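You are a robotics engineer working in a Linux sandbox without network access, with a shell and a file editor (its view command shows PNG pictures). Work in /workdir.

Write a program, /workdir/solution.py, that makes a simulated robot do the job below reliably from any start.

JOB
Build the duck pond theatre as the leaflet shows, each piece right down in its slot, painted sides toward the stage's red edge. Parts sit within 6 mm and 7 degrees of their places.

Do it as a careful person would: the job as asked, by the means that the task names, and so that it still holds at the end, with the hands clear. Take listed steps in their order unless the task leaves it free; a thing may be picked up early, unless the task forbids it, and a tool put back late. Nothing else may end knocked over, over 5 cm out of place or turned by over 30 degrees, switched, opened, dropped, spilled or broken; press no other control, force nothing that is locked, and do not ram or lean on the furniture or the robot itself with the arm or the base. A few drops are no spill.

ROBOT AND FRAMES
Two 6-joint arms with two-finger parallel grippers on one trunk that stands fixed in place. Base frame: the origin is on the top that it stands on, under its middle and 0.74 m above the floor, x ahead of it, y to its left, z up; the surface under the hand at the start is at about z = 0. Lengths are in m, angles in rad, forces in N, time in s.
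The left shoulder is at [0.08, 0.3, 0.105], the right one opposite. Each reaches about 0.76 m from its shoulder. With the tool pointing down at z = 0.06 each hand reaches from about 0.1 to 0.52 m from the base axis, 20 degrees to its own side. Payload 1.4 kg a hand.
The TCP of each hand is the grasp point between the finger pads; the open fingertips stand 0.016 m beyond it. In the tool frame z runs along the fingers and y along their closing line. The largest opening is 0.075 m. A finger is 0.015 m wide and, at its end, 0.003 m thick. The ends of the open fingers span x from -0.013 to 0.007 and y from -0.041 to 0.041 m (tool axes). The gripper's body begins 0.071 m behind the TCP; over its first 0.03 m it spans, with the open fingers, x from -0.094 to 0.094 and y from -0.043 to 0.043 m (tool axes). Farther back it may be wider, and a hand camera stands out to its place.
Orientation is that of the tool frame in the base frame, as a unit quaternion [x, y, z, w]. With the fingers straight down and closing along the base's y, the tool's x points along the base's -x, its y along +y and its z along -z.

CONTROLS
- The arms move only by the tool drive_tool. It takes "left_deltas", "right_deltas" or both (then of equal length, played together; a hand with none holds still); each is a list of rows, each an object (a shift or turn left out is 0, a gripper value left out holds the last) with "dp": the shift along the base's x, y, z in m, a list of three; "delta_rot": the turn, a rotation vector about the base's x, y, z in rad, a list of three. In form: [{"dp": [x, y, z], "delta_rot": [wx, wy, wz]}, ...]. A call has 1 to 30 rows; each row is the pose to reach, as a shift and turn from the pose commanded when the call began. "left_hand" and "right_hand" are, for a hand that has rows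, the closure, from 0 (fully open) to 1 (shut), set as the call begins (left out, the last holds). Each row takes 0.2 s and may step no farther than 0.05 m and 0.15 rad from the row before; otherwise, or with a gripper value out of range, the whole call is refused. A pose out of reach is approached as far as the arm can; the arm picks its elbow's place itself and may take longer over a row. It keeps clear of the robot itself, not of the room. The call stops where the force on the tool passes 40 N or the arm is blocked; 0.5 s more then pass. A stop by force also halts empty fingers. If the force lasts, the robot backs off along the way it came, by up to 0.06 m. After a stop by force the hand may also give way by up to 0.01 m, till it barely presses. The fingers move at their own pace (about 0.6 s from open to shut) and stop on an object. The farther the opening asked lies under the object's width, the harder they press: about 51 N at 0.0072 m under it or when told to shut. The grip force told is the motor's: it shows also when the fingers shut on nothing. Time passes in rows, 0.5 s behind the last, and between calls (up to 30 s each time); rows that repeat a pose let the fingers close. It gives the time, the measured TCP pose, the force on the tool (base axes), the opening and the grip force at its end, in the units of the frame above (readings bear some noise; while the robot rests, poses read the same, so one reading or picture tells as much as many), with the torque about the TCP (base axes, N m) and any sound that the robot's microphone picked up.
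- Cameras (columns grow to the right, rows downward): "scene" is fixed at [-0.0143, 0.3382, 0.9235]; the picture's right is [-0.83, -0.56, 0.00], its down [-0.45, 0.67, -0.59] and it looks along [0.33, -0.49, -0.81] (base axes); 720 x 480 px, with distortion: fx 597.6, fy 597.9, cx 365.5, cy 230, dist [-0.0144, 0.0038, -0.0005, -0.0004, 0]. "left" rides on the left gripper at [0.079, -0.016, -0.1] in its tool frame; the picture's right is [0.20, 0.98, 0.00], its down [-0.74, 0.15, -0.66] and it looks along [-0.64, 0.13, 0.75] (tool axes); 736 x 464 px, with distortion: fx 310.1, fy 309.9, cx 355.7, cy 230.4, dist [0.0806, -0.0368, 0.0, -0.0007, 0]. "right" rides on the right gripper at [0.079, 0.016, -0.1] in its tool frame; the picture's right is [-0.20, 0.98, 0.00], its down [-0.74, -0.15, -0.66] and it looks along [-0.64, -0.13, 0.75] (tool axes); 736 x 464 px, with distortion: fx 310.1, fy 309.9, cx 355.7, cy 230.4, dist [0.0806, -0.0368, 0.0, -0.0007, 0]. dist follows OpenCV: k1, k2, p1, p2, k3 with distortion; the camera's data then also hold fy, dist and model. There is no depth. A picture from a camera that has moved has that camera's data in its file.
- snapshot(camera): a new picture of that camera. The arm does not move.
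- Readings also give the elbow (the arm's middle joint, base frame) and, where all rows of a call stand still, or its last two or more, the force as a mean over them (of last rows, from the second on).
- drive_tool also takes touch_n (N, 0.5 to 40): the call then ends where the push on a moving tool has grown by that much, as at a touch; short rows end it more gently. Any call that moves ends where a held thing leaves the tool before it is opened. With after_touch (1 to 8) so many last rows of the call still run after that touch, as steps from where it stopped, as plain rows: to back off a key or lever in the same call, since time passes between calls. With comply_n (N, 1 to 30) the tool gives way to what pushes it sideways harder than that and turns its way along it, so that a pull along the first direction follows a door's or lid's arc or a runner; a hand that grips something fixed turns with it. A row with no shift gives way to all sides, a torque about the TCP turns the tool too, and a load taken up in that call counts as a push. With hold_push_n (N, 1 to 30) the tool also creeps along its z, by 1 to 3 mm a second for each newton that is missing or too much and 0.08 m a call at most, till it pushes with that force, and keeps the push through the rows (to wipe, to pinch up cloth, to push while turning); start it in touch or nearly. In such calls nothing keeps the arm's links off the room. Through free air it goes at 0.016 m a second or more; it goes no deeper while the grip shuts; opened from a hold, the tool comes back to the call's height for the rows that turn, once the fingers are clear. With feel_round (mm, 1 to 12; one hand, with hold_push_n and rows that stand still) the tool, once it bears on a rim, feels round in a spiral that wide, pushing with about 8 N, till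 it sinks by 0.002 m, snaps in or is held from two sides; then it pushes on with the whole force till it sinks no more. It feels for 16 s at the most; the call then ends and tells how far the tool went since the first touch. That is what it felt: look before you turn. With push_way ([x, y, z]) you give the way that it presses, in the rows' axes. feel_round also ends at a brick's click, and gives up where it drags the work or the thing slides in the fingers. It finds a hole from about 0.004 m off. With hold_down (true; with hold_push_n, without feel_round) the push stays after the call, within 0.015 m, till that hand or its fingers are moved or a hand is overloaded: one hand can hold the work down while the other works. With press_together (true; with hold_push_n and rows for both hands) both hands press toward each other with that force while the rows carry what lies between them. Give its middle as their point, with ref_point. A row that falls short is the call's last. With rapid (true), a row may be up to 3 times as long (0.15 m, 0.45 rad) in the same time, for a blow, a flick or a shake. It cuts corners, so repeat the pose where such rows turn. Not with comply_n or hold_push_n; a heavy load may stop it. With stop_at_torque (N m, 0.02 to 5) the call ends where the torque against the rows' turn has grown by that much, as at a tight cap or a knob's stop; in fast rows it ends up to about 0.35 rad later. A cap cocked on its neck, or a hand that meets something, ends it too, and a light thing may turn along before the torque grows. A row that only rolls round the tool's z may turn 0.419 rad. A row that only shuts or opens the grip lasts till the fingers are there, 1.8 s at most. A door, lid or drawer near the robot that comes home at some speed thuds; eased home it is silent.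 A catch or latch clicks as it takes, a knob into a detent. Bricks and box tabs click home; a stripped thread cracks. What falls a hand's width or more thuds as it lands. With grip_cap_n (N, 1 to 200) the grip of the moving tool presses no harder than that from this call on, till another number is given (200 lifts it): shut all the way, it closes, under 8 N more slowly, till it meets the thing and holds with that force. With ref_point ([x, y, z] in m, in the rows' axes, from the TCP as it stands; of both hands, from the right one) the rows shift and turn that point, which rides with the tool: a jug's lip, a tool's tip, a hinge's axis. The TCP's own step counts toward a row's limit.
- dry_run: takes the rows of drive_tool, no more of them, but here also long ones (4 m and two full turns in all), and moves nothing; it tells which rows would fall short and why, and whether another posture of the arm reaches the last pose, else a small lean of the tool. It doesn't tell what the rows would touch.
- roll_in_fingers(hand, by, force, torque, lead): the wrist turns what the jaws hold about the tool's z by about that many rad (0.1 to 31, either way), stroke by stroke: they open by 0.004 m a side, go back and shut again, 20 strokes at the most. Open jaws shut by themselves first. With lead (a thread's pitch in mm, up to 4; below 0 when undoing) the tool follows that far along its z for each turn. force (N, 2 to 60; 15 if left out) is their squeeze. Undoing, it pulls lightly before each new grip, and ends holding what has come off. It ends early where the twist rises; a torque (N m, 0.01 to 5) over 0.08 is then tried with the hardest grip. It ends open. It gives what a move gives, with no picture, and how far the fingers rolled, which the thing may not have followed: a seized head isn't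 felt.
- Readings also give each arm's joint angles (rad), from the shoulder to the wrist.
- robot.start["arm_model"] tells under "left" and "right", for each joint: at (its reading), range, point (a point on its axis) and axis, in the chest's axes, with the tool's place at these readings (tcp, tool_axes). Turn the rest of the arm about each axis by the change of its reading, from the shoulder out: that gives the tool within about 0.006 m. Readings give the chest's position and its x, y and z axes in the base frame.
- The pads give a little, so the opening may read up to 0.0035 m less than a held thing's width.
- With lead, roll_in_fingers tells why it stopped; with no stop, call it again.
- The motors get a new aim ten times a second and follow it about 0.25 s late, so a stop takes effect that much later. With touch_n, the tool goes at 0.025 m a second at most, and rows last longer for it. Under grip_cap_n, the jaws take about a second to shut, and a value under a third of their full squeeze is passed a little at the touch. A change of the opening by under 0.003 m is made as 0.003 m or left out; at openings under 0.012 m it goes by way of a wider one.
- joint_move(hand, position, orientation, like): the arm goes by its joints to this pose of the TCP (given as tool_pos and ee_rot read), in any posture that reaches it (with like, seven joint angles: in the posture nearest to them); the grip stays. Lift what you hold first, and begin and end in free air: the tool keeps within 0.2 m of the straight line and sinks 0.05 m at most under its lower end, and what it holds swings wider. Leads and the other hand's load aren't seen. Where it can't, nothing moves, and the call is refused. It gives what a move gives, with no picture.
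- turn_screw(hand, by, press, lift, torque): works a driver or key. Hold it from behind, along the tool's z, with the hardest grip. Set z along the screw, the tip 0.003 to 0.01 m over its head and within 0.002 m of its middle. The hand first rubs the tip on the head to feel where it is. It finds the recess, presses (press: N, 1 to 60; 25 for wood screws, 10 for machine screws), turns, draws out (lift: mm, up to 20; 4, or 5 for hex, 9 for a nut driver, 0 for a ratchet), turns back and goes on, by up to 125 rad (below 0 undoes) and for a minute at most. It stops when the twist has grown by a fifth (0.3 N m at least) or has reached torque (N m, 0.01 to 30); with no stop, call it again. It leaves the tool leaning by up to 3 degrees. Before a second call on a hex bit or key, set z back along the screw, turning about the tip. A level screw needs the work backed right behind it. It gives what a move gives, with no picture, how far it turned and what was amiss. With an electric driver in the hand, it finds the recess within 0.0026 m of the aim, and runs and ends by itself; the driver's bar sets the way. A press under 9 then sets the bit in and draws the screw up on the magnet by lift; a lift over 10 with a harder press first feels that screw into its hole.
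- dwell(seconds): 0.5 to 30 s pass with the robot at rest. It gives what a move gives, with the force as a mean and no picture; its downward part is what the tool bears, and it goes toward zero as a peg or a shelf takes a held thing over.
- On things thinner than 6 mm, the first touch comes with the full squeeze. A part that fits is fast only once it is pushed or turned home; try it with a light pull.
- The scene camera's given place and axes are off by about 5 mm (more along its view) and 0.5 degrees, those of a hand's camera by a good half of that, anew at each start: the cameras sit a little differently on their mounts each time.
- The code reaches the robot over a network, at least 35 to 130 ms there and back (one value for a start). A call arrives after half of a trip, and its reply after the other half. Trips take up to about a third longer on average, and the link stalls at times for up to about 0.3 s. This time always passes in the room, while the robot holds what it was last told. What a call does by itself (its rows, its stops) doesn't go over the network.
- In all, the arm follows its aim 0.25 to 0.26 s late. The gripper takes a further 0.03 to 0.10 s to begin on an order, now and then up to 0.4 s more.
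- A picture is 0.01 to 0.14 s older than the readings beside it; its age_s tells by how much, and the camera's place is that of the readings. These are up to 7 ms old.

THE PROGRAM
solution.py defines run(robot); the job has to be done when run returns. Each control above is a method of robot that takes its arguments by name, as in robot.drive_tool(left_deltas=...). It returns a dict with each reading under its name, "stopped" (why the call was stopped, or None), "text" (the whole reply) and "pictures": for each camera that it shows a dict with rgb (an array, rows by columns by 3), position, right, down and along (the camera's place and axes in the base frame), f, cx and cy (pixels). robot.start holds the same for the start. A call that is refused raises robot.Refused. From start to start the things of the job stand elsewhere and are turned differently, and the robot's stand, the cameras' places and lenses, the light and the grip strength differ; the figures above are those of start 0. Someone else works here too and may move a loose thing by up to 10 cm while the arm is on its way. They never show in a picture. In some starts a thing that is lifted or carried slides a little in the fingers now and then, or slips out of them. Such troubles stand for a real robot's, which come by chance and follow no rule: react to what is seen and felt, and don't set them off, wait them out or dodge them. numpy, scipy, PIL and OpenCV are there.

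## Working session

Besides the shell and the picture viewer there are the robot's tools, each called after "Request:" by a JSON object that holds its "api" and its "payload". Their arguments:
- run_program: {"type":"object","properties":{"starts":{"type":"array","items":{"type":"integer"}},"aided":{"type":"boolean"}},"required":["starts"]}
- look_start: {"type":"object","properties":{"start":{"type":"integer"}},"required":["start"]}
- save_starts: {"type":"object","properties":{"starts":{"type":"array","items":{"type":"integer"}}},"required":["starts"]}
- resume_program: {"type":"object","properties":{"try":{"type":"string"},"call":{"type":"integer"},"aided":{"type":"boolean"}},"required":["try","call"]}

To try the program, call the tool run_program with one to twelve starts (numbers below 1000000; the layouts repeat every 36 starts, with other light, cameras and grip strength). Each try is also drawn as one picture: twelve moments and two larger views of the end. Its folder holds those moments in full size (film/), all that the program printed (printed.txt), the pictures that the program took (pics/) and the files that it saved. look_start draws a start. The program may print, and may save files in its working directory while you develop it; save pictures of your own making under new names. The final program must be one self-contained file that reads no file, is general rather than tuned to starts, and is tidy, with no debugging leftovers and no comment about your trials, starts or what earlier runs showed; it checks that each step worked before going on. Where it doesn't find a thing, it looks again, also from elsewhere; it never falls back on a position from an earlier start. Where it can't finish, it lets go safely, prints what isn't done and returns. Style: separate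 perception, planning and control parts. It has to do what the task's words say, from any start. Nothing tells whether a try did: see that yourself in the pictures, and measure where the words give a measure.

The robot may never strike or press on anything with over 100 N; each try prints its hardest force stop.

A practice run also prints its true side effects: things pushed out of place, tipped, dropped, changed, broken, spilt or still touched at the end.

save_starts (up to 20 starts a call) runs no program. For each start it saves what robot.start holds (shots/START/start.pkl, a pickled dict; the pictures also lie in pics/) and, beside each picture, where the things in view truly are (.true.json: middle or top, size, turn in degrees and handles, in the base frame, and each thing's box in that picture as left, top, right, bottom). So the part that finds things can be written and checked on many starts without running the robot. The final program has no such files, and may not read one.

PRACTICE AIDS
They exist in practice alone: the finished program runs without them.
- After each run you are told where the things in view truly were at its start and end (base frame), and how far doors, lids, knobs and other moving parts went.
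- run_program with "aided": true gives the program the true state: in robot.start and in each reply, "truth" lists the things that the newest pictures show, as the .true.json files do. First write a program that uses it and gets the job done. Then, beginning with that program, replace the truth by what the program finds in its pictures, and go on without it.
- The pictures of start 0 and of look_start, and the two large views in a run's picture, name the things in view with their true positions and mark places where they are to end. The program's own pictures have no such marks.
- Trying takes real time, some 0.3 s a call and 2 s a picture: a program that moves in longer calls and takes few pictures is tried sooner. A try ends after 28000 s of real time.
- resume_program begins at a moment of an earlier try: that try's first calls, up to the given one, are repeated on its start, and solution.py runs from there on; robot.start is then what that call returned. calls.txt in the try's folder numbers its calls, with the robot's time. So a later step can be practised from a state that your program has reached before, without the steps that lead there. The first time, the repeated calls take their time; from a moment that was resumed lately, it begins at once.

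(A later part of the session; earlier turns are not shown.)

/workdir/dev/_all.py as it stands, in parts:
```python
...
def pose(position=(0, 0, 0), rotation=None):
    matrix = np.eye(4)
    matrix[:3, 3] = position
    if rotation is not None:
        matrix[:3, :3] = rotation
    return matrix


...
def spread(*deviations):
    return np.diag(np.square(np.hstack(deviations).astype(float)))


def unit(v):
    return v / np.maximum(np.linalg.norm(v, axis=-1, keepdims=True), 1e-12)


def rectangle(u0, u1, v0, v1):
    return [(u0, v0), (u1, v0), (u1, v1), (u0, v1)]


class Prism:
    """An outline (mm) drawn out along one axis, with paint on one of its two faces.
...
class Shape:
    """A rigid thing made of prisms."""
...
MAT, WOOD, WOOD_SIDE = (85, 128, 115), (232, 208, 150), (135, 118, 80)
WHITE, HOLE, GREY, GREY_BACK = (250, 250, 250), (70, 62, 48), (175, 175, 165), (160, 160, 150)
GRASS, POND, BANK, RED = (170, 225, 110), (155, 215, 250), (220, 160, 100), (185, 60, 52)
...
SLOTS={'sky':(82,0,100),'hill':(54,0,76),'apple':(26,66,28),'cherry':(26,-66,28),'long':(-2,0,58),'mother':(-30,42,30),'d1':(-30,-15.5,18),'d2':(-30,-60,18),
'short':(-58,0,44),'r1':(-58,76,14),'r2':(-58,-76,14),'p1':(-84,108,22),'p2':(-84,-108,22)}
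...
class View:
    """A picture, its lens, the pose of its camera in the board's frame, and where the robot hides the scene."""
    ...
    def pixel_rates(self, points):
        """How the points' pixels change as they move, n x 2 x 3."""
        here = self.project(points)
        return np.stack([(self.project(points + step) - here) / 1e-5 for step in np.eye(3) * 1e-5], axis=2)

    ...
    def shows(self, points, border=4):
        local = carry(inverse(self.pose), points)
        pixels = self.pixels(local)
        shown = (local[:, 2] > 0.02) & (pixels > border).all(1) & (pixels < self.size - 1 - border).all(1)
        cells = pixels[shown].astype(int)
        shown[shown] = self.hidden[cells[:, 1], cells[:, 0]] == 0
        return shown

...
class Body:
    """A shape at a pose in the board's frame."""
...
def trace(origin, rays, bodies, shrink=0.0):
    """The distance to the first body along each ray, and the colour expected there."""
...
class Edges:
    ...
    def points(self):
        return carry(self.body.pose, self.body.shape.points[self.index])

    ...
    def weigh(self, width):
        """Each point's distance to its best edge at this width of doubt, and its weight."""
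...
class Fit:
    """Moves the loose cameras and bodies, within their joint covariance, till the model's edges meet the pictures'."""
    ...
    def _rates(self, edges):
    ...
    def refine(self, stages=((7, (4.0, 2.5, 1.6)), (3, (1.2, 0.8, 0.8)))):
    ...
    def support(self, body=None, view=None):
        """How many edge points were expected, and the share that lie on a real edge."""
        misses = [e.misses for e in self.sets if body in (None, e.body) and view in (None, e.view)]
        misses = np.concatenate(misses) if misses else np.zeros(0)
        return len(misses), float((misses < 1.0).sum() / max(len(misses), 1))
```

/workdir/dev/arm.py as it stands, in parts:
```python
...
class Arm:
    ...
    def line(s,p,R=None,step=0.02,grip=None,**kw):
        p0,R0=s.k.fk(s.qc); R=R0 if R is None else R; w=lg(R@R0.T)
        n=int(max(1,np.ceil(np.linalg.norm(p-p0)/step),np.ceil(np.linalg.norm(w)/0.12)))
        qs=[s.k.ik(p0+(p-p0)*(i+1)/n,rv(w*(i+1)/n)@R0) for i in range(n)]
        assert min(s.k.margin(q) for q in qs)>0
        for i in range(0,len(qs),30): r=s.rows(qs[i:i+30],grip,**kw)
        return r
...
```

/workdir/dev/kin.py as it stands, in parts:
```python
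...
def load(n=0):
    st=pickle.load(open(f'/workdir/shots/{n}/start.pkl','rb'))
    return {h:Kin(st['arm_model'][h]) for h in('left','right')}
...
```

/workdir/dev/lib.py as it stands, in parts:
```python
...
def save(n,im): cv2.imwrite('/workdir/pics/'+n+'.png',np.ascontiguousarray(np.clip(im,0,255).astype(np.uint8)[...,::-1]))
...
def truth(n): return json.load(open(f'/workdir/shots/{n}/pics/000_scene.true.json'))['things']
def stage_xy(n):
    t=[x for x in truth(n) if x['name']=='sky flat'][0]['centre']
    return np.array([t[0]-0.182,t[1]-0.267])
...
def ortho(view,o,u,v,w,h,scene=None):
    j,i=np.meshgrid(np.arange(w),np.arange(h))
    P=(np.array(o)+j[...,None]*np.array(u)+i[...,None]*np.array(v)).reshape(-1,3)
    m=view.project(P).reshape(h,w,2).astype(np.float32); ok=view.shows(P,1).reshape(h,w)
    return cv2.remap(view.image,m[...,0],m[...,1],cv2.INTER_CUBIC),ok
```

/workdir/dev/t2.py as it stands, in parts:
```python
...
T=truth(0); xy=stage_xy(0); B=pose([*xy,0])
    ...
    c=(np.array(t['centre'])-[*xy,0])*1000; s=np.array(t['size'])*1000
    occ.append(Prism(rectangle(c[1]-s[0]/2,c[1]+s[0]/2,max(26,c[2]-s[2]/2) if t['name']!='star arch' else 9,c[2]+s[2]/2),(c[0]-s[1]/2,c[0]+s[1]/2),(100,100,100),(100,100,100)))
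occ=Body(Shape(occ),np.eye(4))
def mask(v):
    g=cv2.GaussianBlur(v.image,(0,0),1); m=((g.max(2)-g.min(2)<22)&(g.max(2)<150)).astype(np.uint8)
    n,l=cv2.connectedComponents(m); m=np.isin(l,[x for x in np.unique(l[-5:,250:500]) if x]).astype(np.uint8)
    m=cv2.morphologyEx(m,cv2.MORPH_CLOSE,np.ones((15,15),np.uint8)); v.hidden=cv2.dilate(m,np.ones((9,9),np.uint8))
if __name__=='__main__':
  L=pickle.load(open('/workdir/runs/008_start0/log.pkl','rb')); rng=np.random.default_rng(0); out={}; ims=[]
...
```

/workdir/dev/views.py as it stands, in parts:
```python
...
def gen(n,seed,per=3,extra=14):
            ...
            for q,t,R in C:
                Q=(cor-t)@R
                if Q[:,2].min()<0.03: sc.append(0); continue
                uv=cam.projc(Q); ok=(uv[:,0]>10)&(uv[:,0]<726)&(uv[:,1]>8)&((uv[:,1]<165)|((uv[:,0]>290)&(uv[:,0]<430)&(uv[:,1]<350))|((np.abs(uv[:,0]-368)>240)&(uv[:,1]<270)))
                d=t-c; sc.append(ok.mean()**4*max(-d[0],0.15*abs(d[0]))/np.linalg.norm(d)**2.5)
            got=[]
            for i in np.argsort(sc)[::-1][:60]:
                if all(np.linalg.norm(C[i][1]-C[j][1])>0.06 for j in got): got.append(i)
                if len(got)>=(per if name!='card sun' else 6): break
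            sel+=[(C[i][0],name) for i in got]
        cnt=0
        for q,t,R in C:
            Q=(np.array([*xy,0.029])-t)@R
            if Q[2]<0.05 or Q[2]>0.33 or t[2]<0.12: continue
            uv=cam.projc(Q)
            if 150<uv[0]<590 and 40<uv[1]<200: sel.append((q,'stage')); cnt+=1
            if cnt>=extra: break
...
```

View /workdir/pics/a.png

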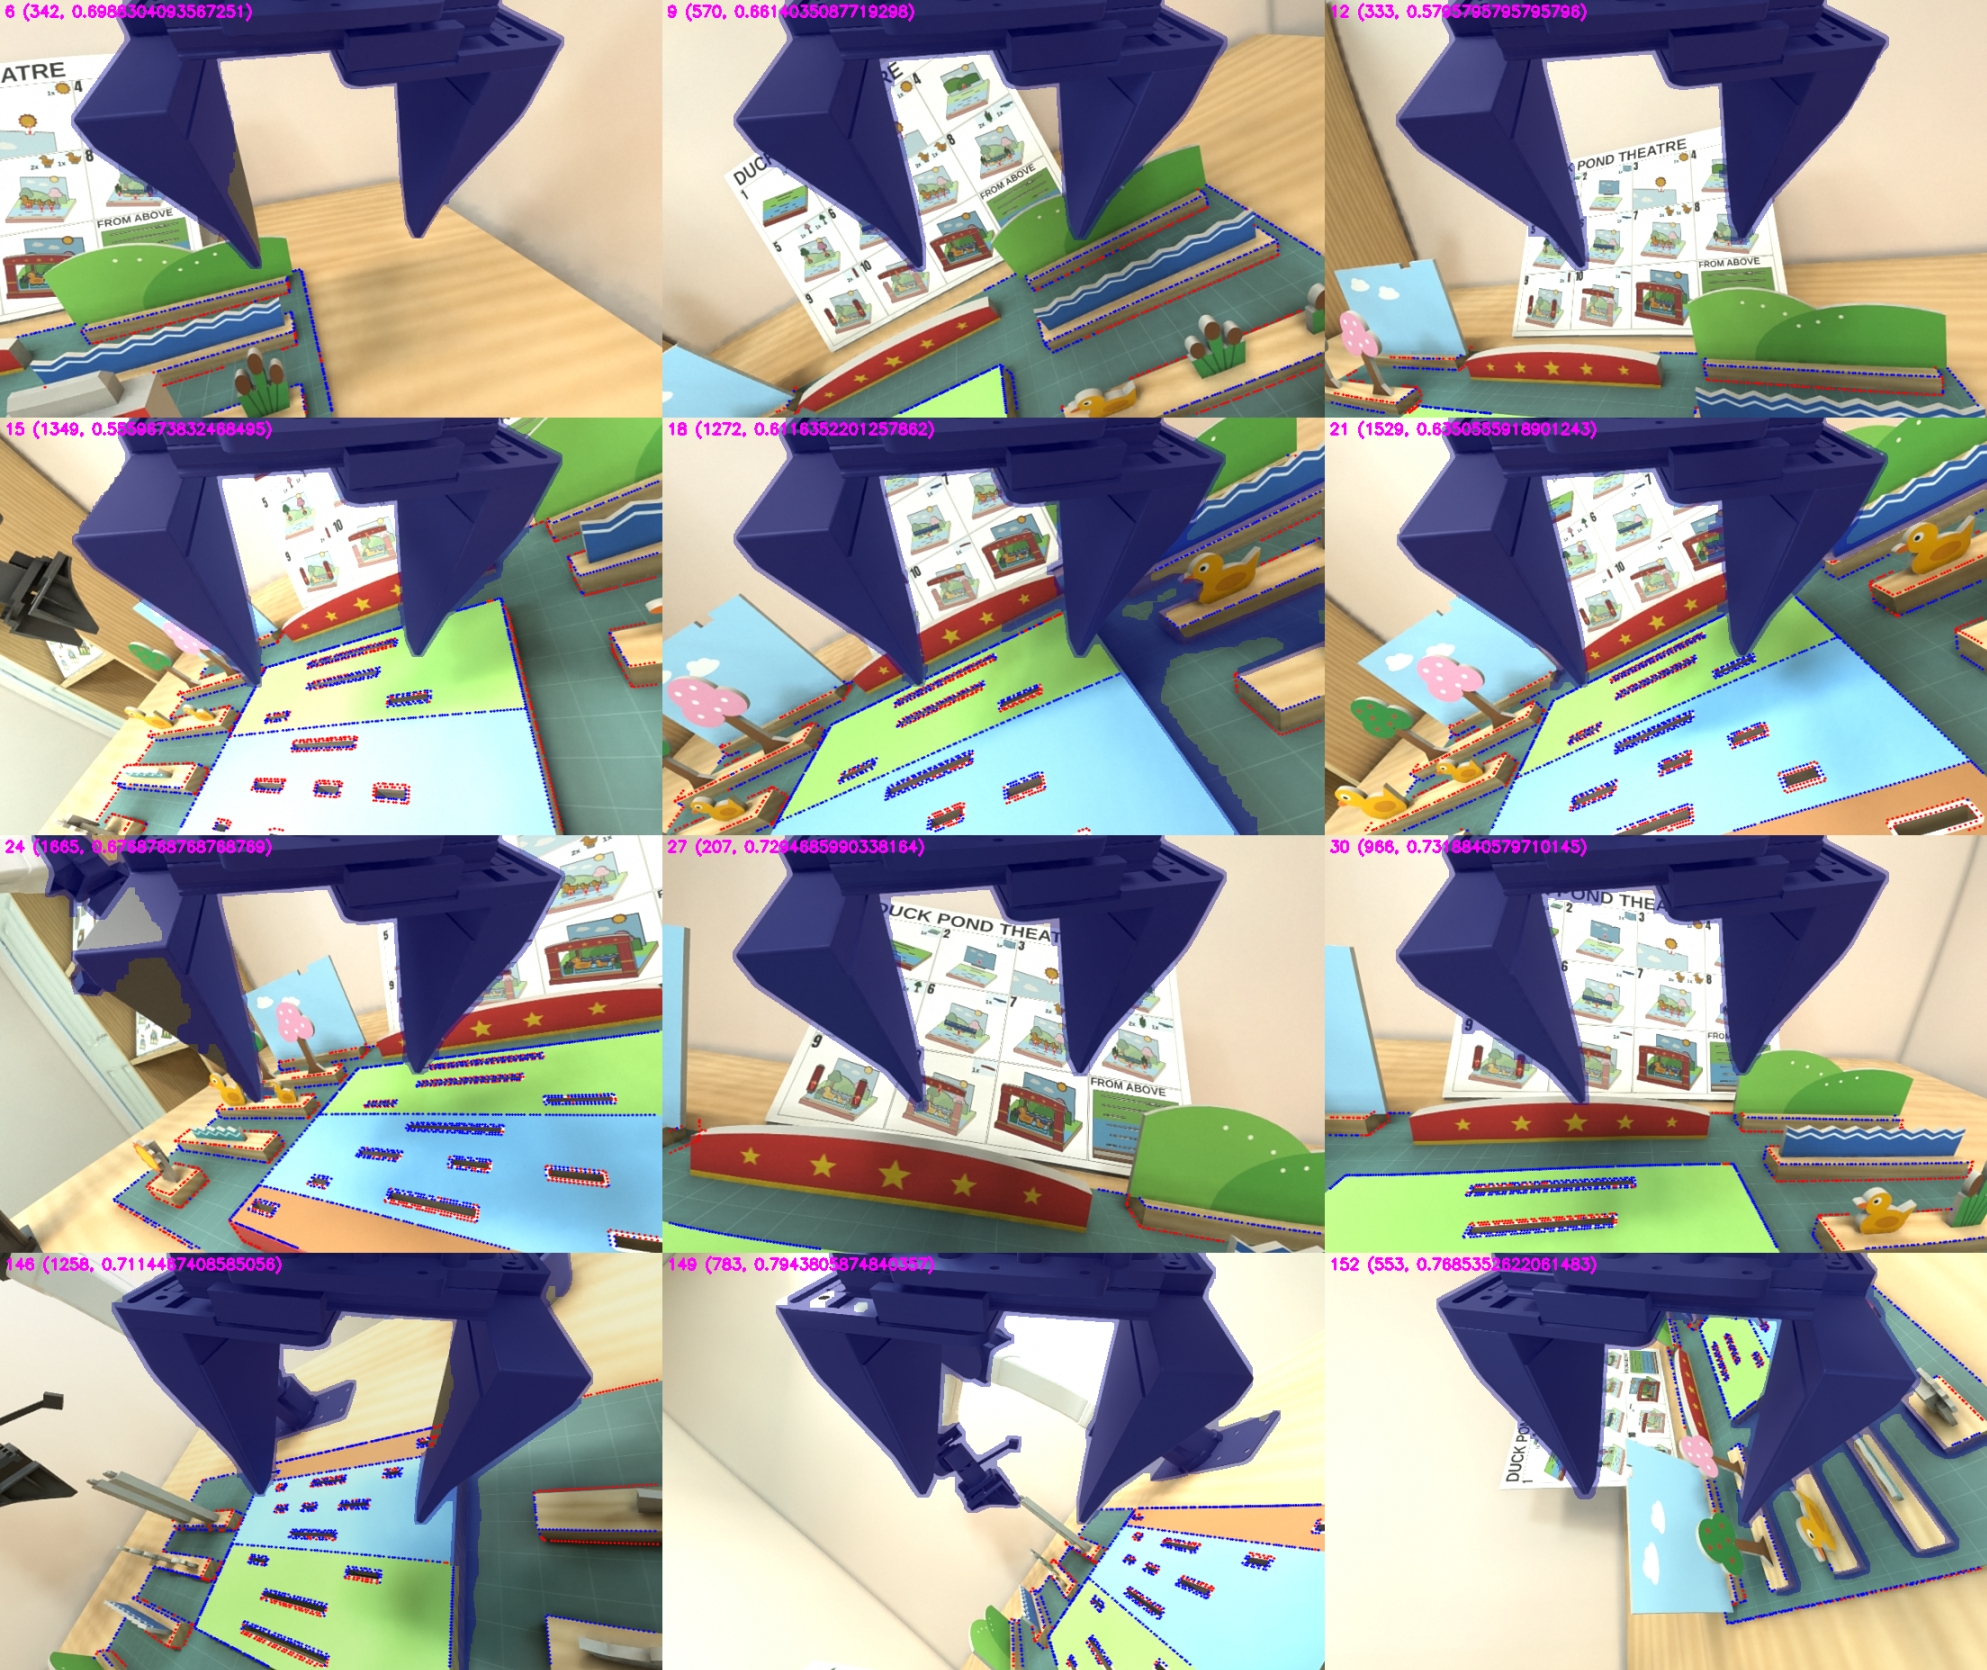

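```bash
cd /workdir/dev; cat > ba.py <<'EOF'
from lib import *
def bundle(build,par,views,covs,others,fixed=(),iters=4,prior=3.0,body_of=None,verbose=True):
    """build(par)->Shape in board frame"""
    names=[k for k in par if k not in fixed]
    for it in range(iters):
        sh=build(par); body=Body(sh,np.eye(4)); D=[]
        for k in names:
            p=dict(par); p[k]+=1e-5; s2=build(p); assert len(s2.points)==len(sh.points),k; D.append((s2.points-sh.points)/1e-5)
        D=np.stack(D,2); n=len(names); H=np.eye(n+1)/prior**2; g=np.zeros(n+1); sup=[]
        for v,C in zip(views,covs):
            f=Fit([v],[body],[body]+others,[v],C).refine(((5,(2.0,1.2)),(4,(1.2,1.0))))
            if not f.sets: continue
            e=f.sets[0]; gaps,w=e.weigh(2.0 if it<iters-2 else 1.0); sup.append(f.support()[1])
            Jc=np.einsum('nc,ncp->np',e.normals,f._rates(e)); Jp=np.einsum('nc,ncd,ndp->np',e.normals,v.pixel_rates(e.points()),D[e.index])
            Jp=np.c_[Jp,np.sign(e.tints.sum(1))]
            Hc=(Jc.T*w)@Jc+np.eye(6)*.3; Hcp=(Jc.T*w)@Jp; K=np.linalg.solve(Hc,Hcp)
            H+=(Jp.T*w)@Jp-Hcp.T@K; g+=(Jp.T*w)@gaps-K.T@((Jc.T*w)@gaps)
        d=np.linalg.solve(H,g); sd=np.sqrt(np.diag(np.linalg.inv(H)))
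        for k,x in zip(names,d): par[k]+=x
        print(it,'support %.3f'%np.mean(sup),'max step %.2f'%np.abs(d[:-1]).max(),'bias px %.3f'%d[-1])
    if verbose: print('  '.join('%s=%.2f(%.2f)'%(k,par[k],s) for k,s in zip(names,sd)))
    return par
EOF
cat > t3.py <<'EOF'
from ba import *
import t2
par=dict(sx0=-98,sx1=98,sy=130,top=29,grass=12,bank=-70,w=2.7,wp=2.7,rim=1.5,mat=9,mx0=-113,mx1=207,my=380,rt=26,rw=11.5,rl=95,ry=267,r0=182,r1=112,r2=42,r3=-23,ux0=-95,ux1=-65,uy0=237,uy1=297,ut=26)
for k,(x,y,l) in SLOTS.items(): par[k+'x']=x; par[k+'y']=y; par[k+'l']=l
par={k:v+0.00137*(i%7+1) for i,(k,v) in enumerate(par.items())}
def build(p):
    decals=[(rectangle(p['grass'],p['sx1'],-p['sy'],p['sy']),GRASS),(rectangle(p['sx0'],p['bank'],-p['sy'],p['sy']),BANK)]
    for k in SLOTS:
        x,y,l=p[k+'x'],p[k+'y'],p[k+'l']; r=p['rim']; w=p['wp'] if k in('p1','p2') else p['w']
        decals.append((rectangle(x-w-r,x+w+r,y-l/2-r,y+l/2+r),WHITE))
        decals.append((rectangle(x-w,x+w,y-l/2,y+l/2),HOLE))
    prisms=[Prism(rectangle(p['sx0'],p['sx1'],-p['sy'],p['sy']),(p['mat'],p['top']),POND,(110,95,65),decals=decals,flat=True),
      Prism(rectangle(p['mx0'],p['mx1'],-p['my'],p['my']),(0,p['mat']),MAT,(170,145,100),flat=True)]
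    for k in range(4):
        x=p['r%d'%k]
        for y in (p['ry'],-p['ry']):
            prisms.append(Prism(rectangle(x-p['rw'],x+p['rw'],y-p['rl'],y+p['rl']),(p['mat'],p['rt']),WOOD,WOOD_SIDE,flat=True))
    prisms.append(Prism(rectangle(p['ux0'],p['ux1'],p['uy0'],p['uy1']),(p['mat'],p['ut']),WOOD,WOOD_SIDE,flat=True))
    return Shape(prisms)
L=pickle.load(open('/workdir/runs/008_start0/log.pkl','rb')); P=pickle.load(open('poses8.pkl','rb')); V=[]
for i in P:
    v=View(L[i]['pic']); v.pose=P[i][1]; t2.mask(v); v.i=i; V.append(v)
bundle(build,par,V,[spread([.004]*3,[.02]*3)]*len(V),[t2.occ],fixed=('sy','top','sx1','skyy'),iters=6)
pickle.dump({v.i:v.pose for v in V},open('poses8b.pkl','wb'))
EOF
time python3 t3.py
```

```text
0 support 0.731 max step 2.06 bias px -0.278
1 support 0.885 max step 0.55 bias px -0.389
2 support 0.859 max step 0.43 bias px -0.466
3 support 0.822 max step 0.35 bias px -0.480
4 support 0.833 max step 0.97 bias px -0.161
5 support 0.944 max step 0.87 bias px -0.118
sx0=-98.57(0.05)  grass=11.85(0.04)  bank=-69.98(0.05)  w=2.14(0.01)  wp=2.25(0.03)  rim=0.01(0.01)  mat=8.81(0.03)  mx0=-113.00(0.06)  mx1=207.00(0.11)  my=380.07(0.11)  rt=23.83(0.03)  rw=11.00(0.01)  rl=95.09(0.05)  ry=267.18(0.06)  r0=182.39(0.08)  r1=112.28(0.05)  r2=42.15(0.04)  r3=-22.96(0.05)  ux0=-96.02(0.07)  ux1=-66.10(0.07)  uy0=237.28(0.11)  uy1=297.17(0.11)  ut=23.89(0.08)  skyx=82.00(0.03)  skyl=100.90(0.16)  hillx=53.99(0.03)  hilly=0.01(0.08)  hilll=76.93(0.16)  applex=25.98(0.04)  appley=66.02(0.07)  applel=28.92(0.13)  cherryx=25.98(0.04)  cherryy=-65.91(0.10)  cherryl=29.06(0.20)  longx=-2.00(0.04)  longy=0.01(0.07)  longl=58.89(0.13)  motherx=-29.99(0.04)  mothery=42.00(0.07)  motherl=30.88(0.14)  d1x=-29.97(0.05)  d1y=-15.93(0.09)  d1l=18.93(0.16)  d2x=-29.99(0.05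)  d2y=-59.95(0.11)  d2l=18.98(0.22)  shortx=-57.94(0.05)  shorty=0.01(0.08)  shortl=44.92(0.15)  r1x=-57.97(0.05)  r1y=75.95(0.08)  r1l=13.93(0.15)  r2x=-58.00(0.06)  r2y=-75.93(0.09)  r2l=13.97(0.17)  p1x=-83.99(0.07)  p1y=107.99(0.09)  p1l=22.92(0.16)  p2x=-84.05(0.06)  p2y=-107.93(0.18)  p2l=22.91(0.35)
real	0m23.885s
user	0m33.215s
sys	0m0.487s
```

```bash
cd /workdir/dev; sed -i "s/        decals.append((rectangle(x-w-r.*//; s/rim=1.5,//; s/; r=p\['rim'\]//; s/rt=26/rt=24/; s/ut=26/ut=24/; s/w=2.7,wp=2.7/w=2.2,wp=2.2/" t3.py; sed -i 's/max(26,c/max(24,c/' t2.py; python3 t3.py
cat > t4.py <<'EOF'
from lib import *
import t2
L=pickle.load(open('/workdir/runs/008_start0/log.pkl','rb')); P=pickle.load(open('poses8b.pkl','rb')); V=[]
for i in P:
    v=View(L[i]['pic']); v.pose=P[i]; t2.mask(v); v.i=i; V.append(v)
xy=stage_xy(0)
def sheet(name,k,res,nbest=3,pad=8):
    t=[t for t in truth(0) if t['name']==name][k]; c=np.array(t['centre'])-[*xy,0]; s=t['size']
    x=c[0]-s[1]/2; hw=np.ceil(s[0]*500+pad)/1000; top=np.ceil(t['foot_top_z'][1]*1000+pad)/1000; bot=0.02 if name!='star arch' else 0.004
    w=int(round(2*hw/res)); h=int(round((top-bot)/res)); sc=[]
    pts=np.array([[x,c[1]+a*s[0]/2,z] for a in np.linspace(-1,1,7) for z in np.linspace(0.03,t['foot_top_z'][1],7)])
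    for v in V:
        ok=v.shows(pts); e=v.pose[:3,3]; d=np.linalg.norm(pts-e,axis=1)
        ok&=trace(e,unit(pts-e),[t2.occ])[0]>d-0.003
        sc.append(ok.mean()**3*(x-e[0])/np.linalg.norm(c-e)**3)
    ims=[];got=[]
    for i in np.argsort(sc)[::-1]:
        if any(np.linalg.norm(V[i].pose[:3,3]-V[j].pose[:3,3])<0.01 for j in got): continue
        got.append(i); im,ok=ortho(V[i],[x,c[1]+hw,top],[0,-res,0],[0,0,-res],w,h); im=np.clip(im,0,255).astype(np.uint8)
        for yy in range(-130,131,10):
            u=int(round((hw-yy/1000)/res)); cv2.line(im,(u,h-8),(u,h),(255,0,255),1); cv2.putText(im,str(yy),(u-8,h-10),0,0.33,(255,0,255),1)
        for zz in range(-20,160,10):
            u=int(round((top-0.024-zz/1000)/res)); cv2.line(im,(0,u),(8,u),(255,0,255),1); cv2.putText(im,str(zz),(9,u+3),0,0.33,(255,0,255),1)
        cv2.putText(im,str(V[i].i),(30,14),0,0.5,(255,0,0),1); ims.append(im)
        if len(got)==nbest: break
    return ims
def pack(rows):
    rows=[np.hstack([np.pad(i,((0,max(j.shape[0] for j in r)-i.shape[0]),(0,4),(0,0))) for i in r]) for r in rows]; W=max(r.shape[1] for r in rows)
    return np.vstack([np.pad(r,((0,4),(0,W-r.shape[1]),(0,0))) for r in rows])
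if __name__=='__main__':
  save('a',pack([sheet('sky flat',0,.00035),sheet('hill flat',0,.00035),sheet('long wave strip',0,.0002,2),sheet('short wave strip',0,.0002),sheet('star arch',0,.0003,2)]))
  save('b',pack([sheet('apple tree',0,.00025)+sheet('cherry tree',0,.00025),sheet('mother duck',0,.00018,2)+sheet('duckling',0,.00013,1)+sheet('duckling',1,.00013,1),sheet('reed clump',0,.00016,2)+sheet('card sun',0,.00015,2)+sheet('curtain pillar',0,.0003,3)]))
EOF
python3 t4.py
```

```text
0 support 0.911 max step 0.85 bias px -0.071
1 support 0.944 max step 0.15 bias px -0.064
2 support 0.944 max step 0.15 bias px -0.060
3 support 0.952 max step 0.33 bias px -0.107
4 support 0.956 max step 0.07 bias px -0.118
5 support 0.956 max step 0.02 bias px -0.119
sx0=-98.95(0.05)  grass=11.92(0.04)  bank=-69.95(0.05)  w=2.14(0.01)  wp=2.18(0.03)  mat=8.91(0.03)  mx0=-112.79(0.06)  mx1=206.62(0.10)  my=379.65(0.11)  rt=23.89(0.03)  rw=11.00(0.01)  rl=94.97(0.05)  ry=266.95(0.06)  r0=182.12(0.08)  r1=112.16(0.05)  r2=42.13(0.04)  r3=-22.88(0.05)  ux0=-95.86(0.06)  ux1=-65.93(0.07)  uy0=237.05(0.10)  uy1=296.95(0.10)  ut=23.99(0.08)  skyx=82.01(0.03)  skyl=100.85(0.23)  hillx=54.04(0.03)  hilly=-0.03(0.10)  hilll=76.87(0.19)  applex=26.05(0.04)  appley=65.98(0.15)  applel=29.02(0.28)  cherryx=26.04(0.04)  cherryy=-65.96(0.12)  cherryl=29.06(0.21)  longx=-1.93(0.04)  longy=-0.01(0.11)  longl=58.85(0.21)  motherx=-29.92(0.05)  mothery=41.98(0.10)  motherl=30.84(0.18)  d1x=-29.90(0.06)  d1y=-15.97(0.10)  d1l=18.85(0.18)  d2x=-29.90(0.06)  d2y=-59.95(0.09)  d2l=18.98(0.17)  shortx=-57.89(0.05)  shorty=0.00(0.11)  shortl=44.90(0.21)  r1x=-57.91(0.06)  r1y=75.95(0.10)  r1l=13.91(0.18)  r2x=-57.89(0.07)  r2y=-75.94(0.11)  r2l=13.92(0.21)  p1x=-83.92(0.06)  p1y=107.97(0.16)  p1l=22.88(0.30)  p2x=-83.90(0.06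)  p2y=-107.94(0.11)  p2l=22.94(0.22)
```

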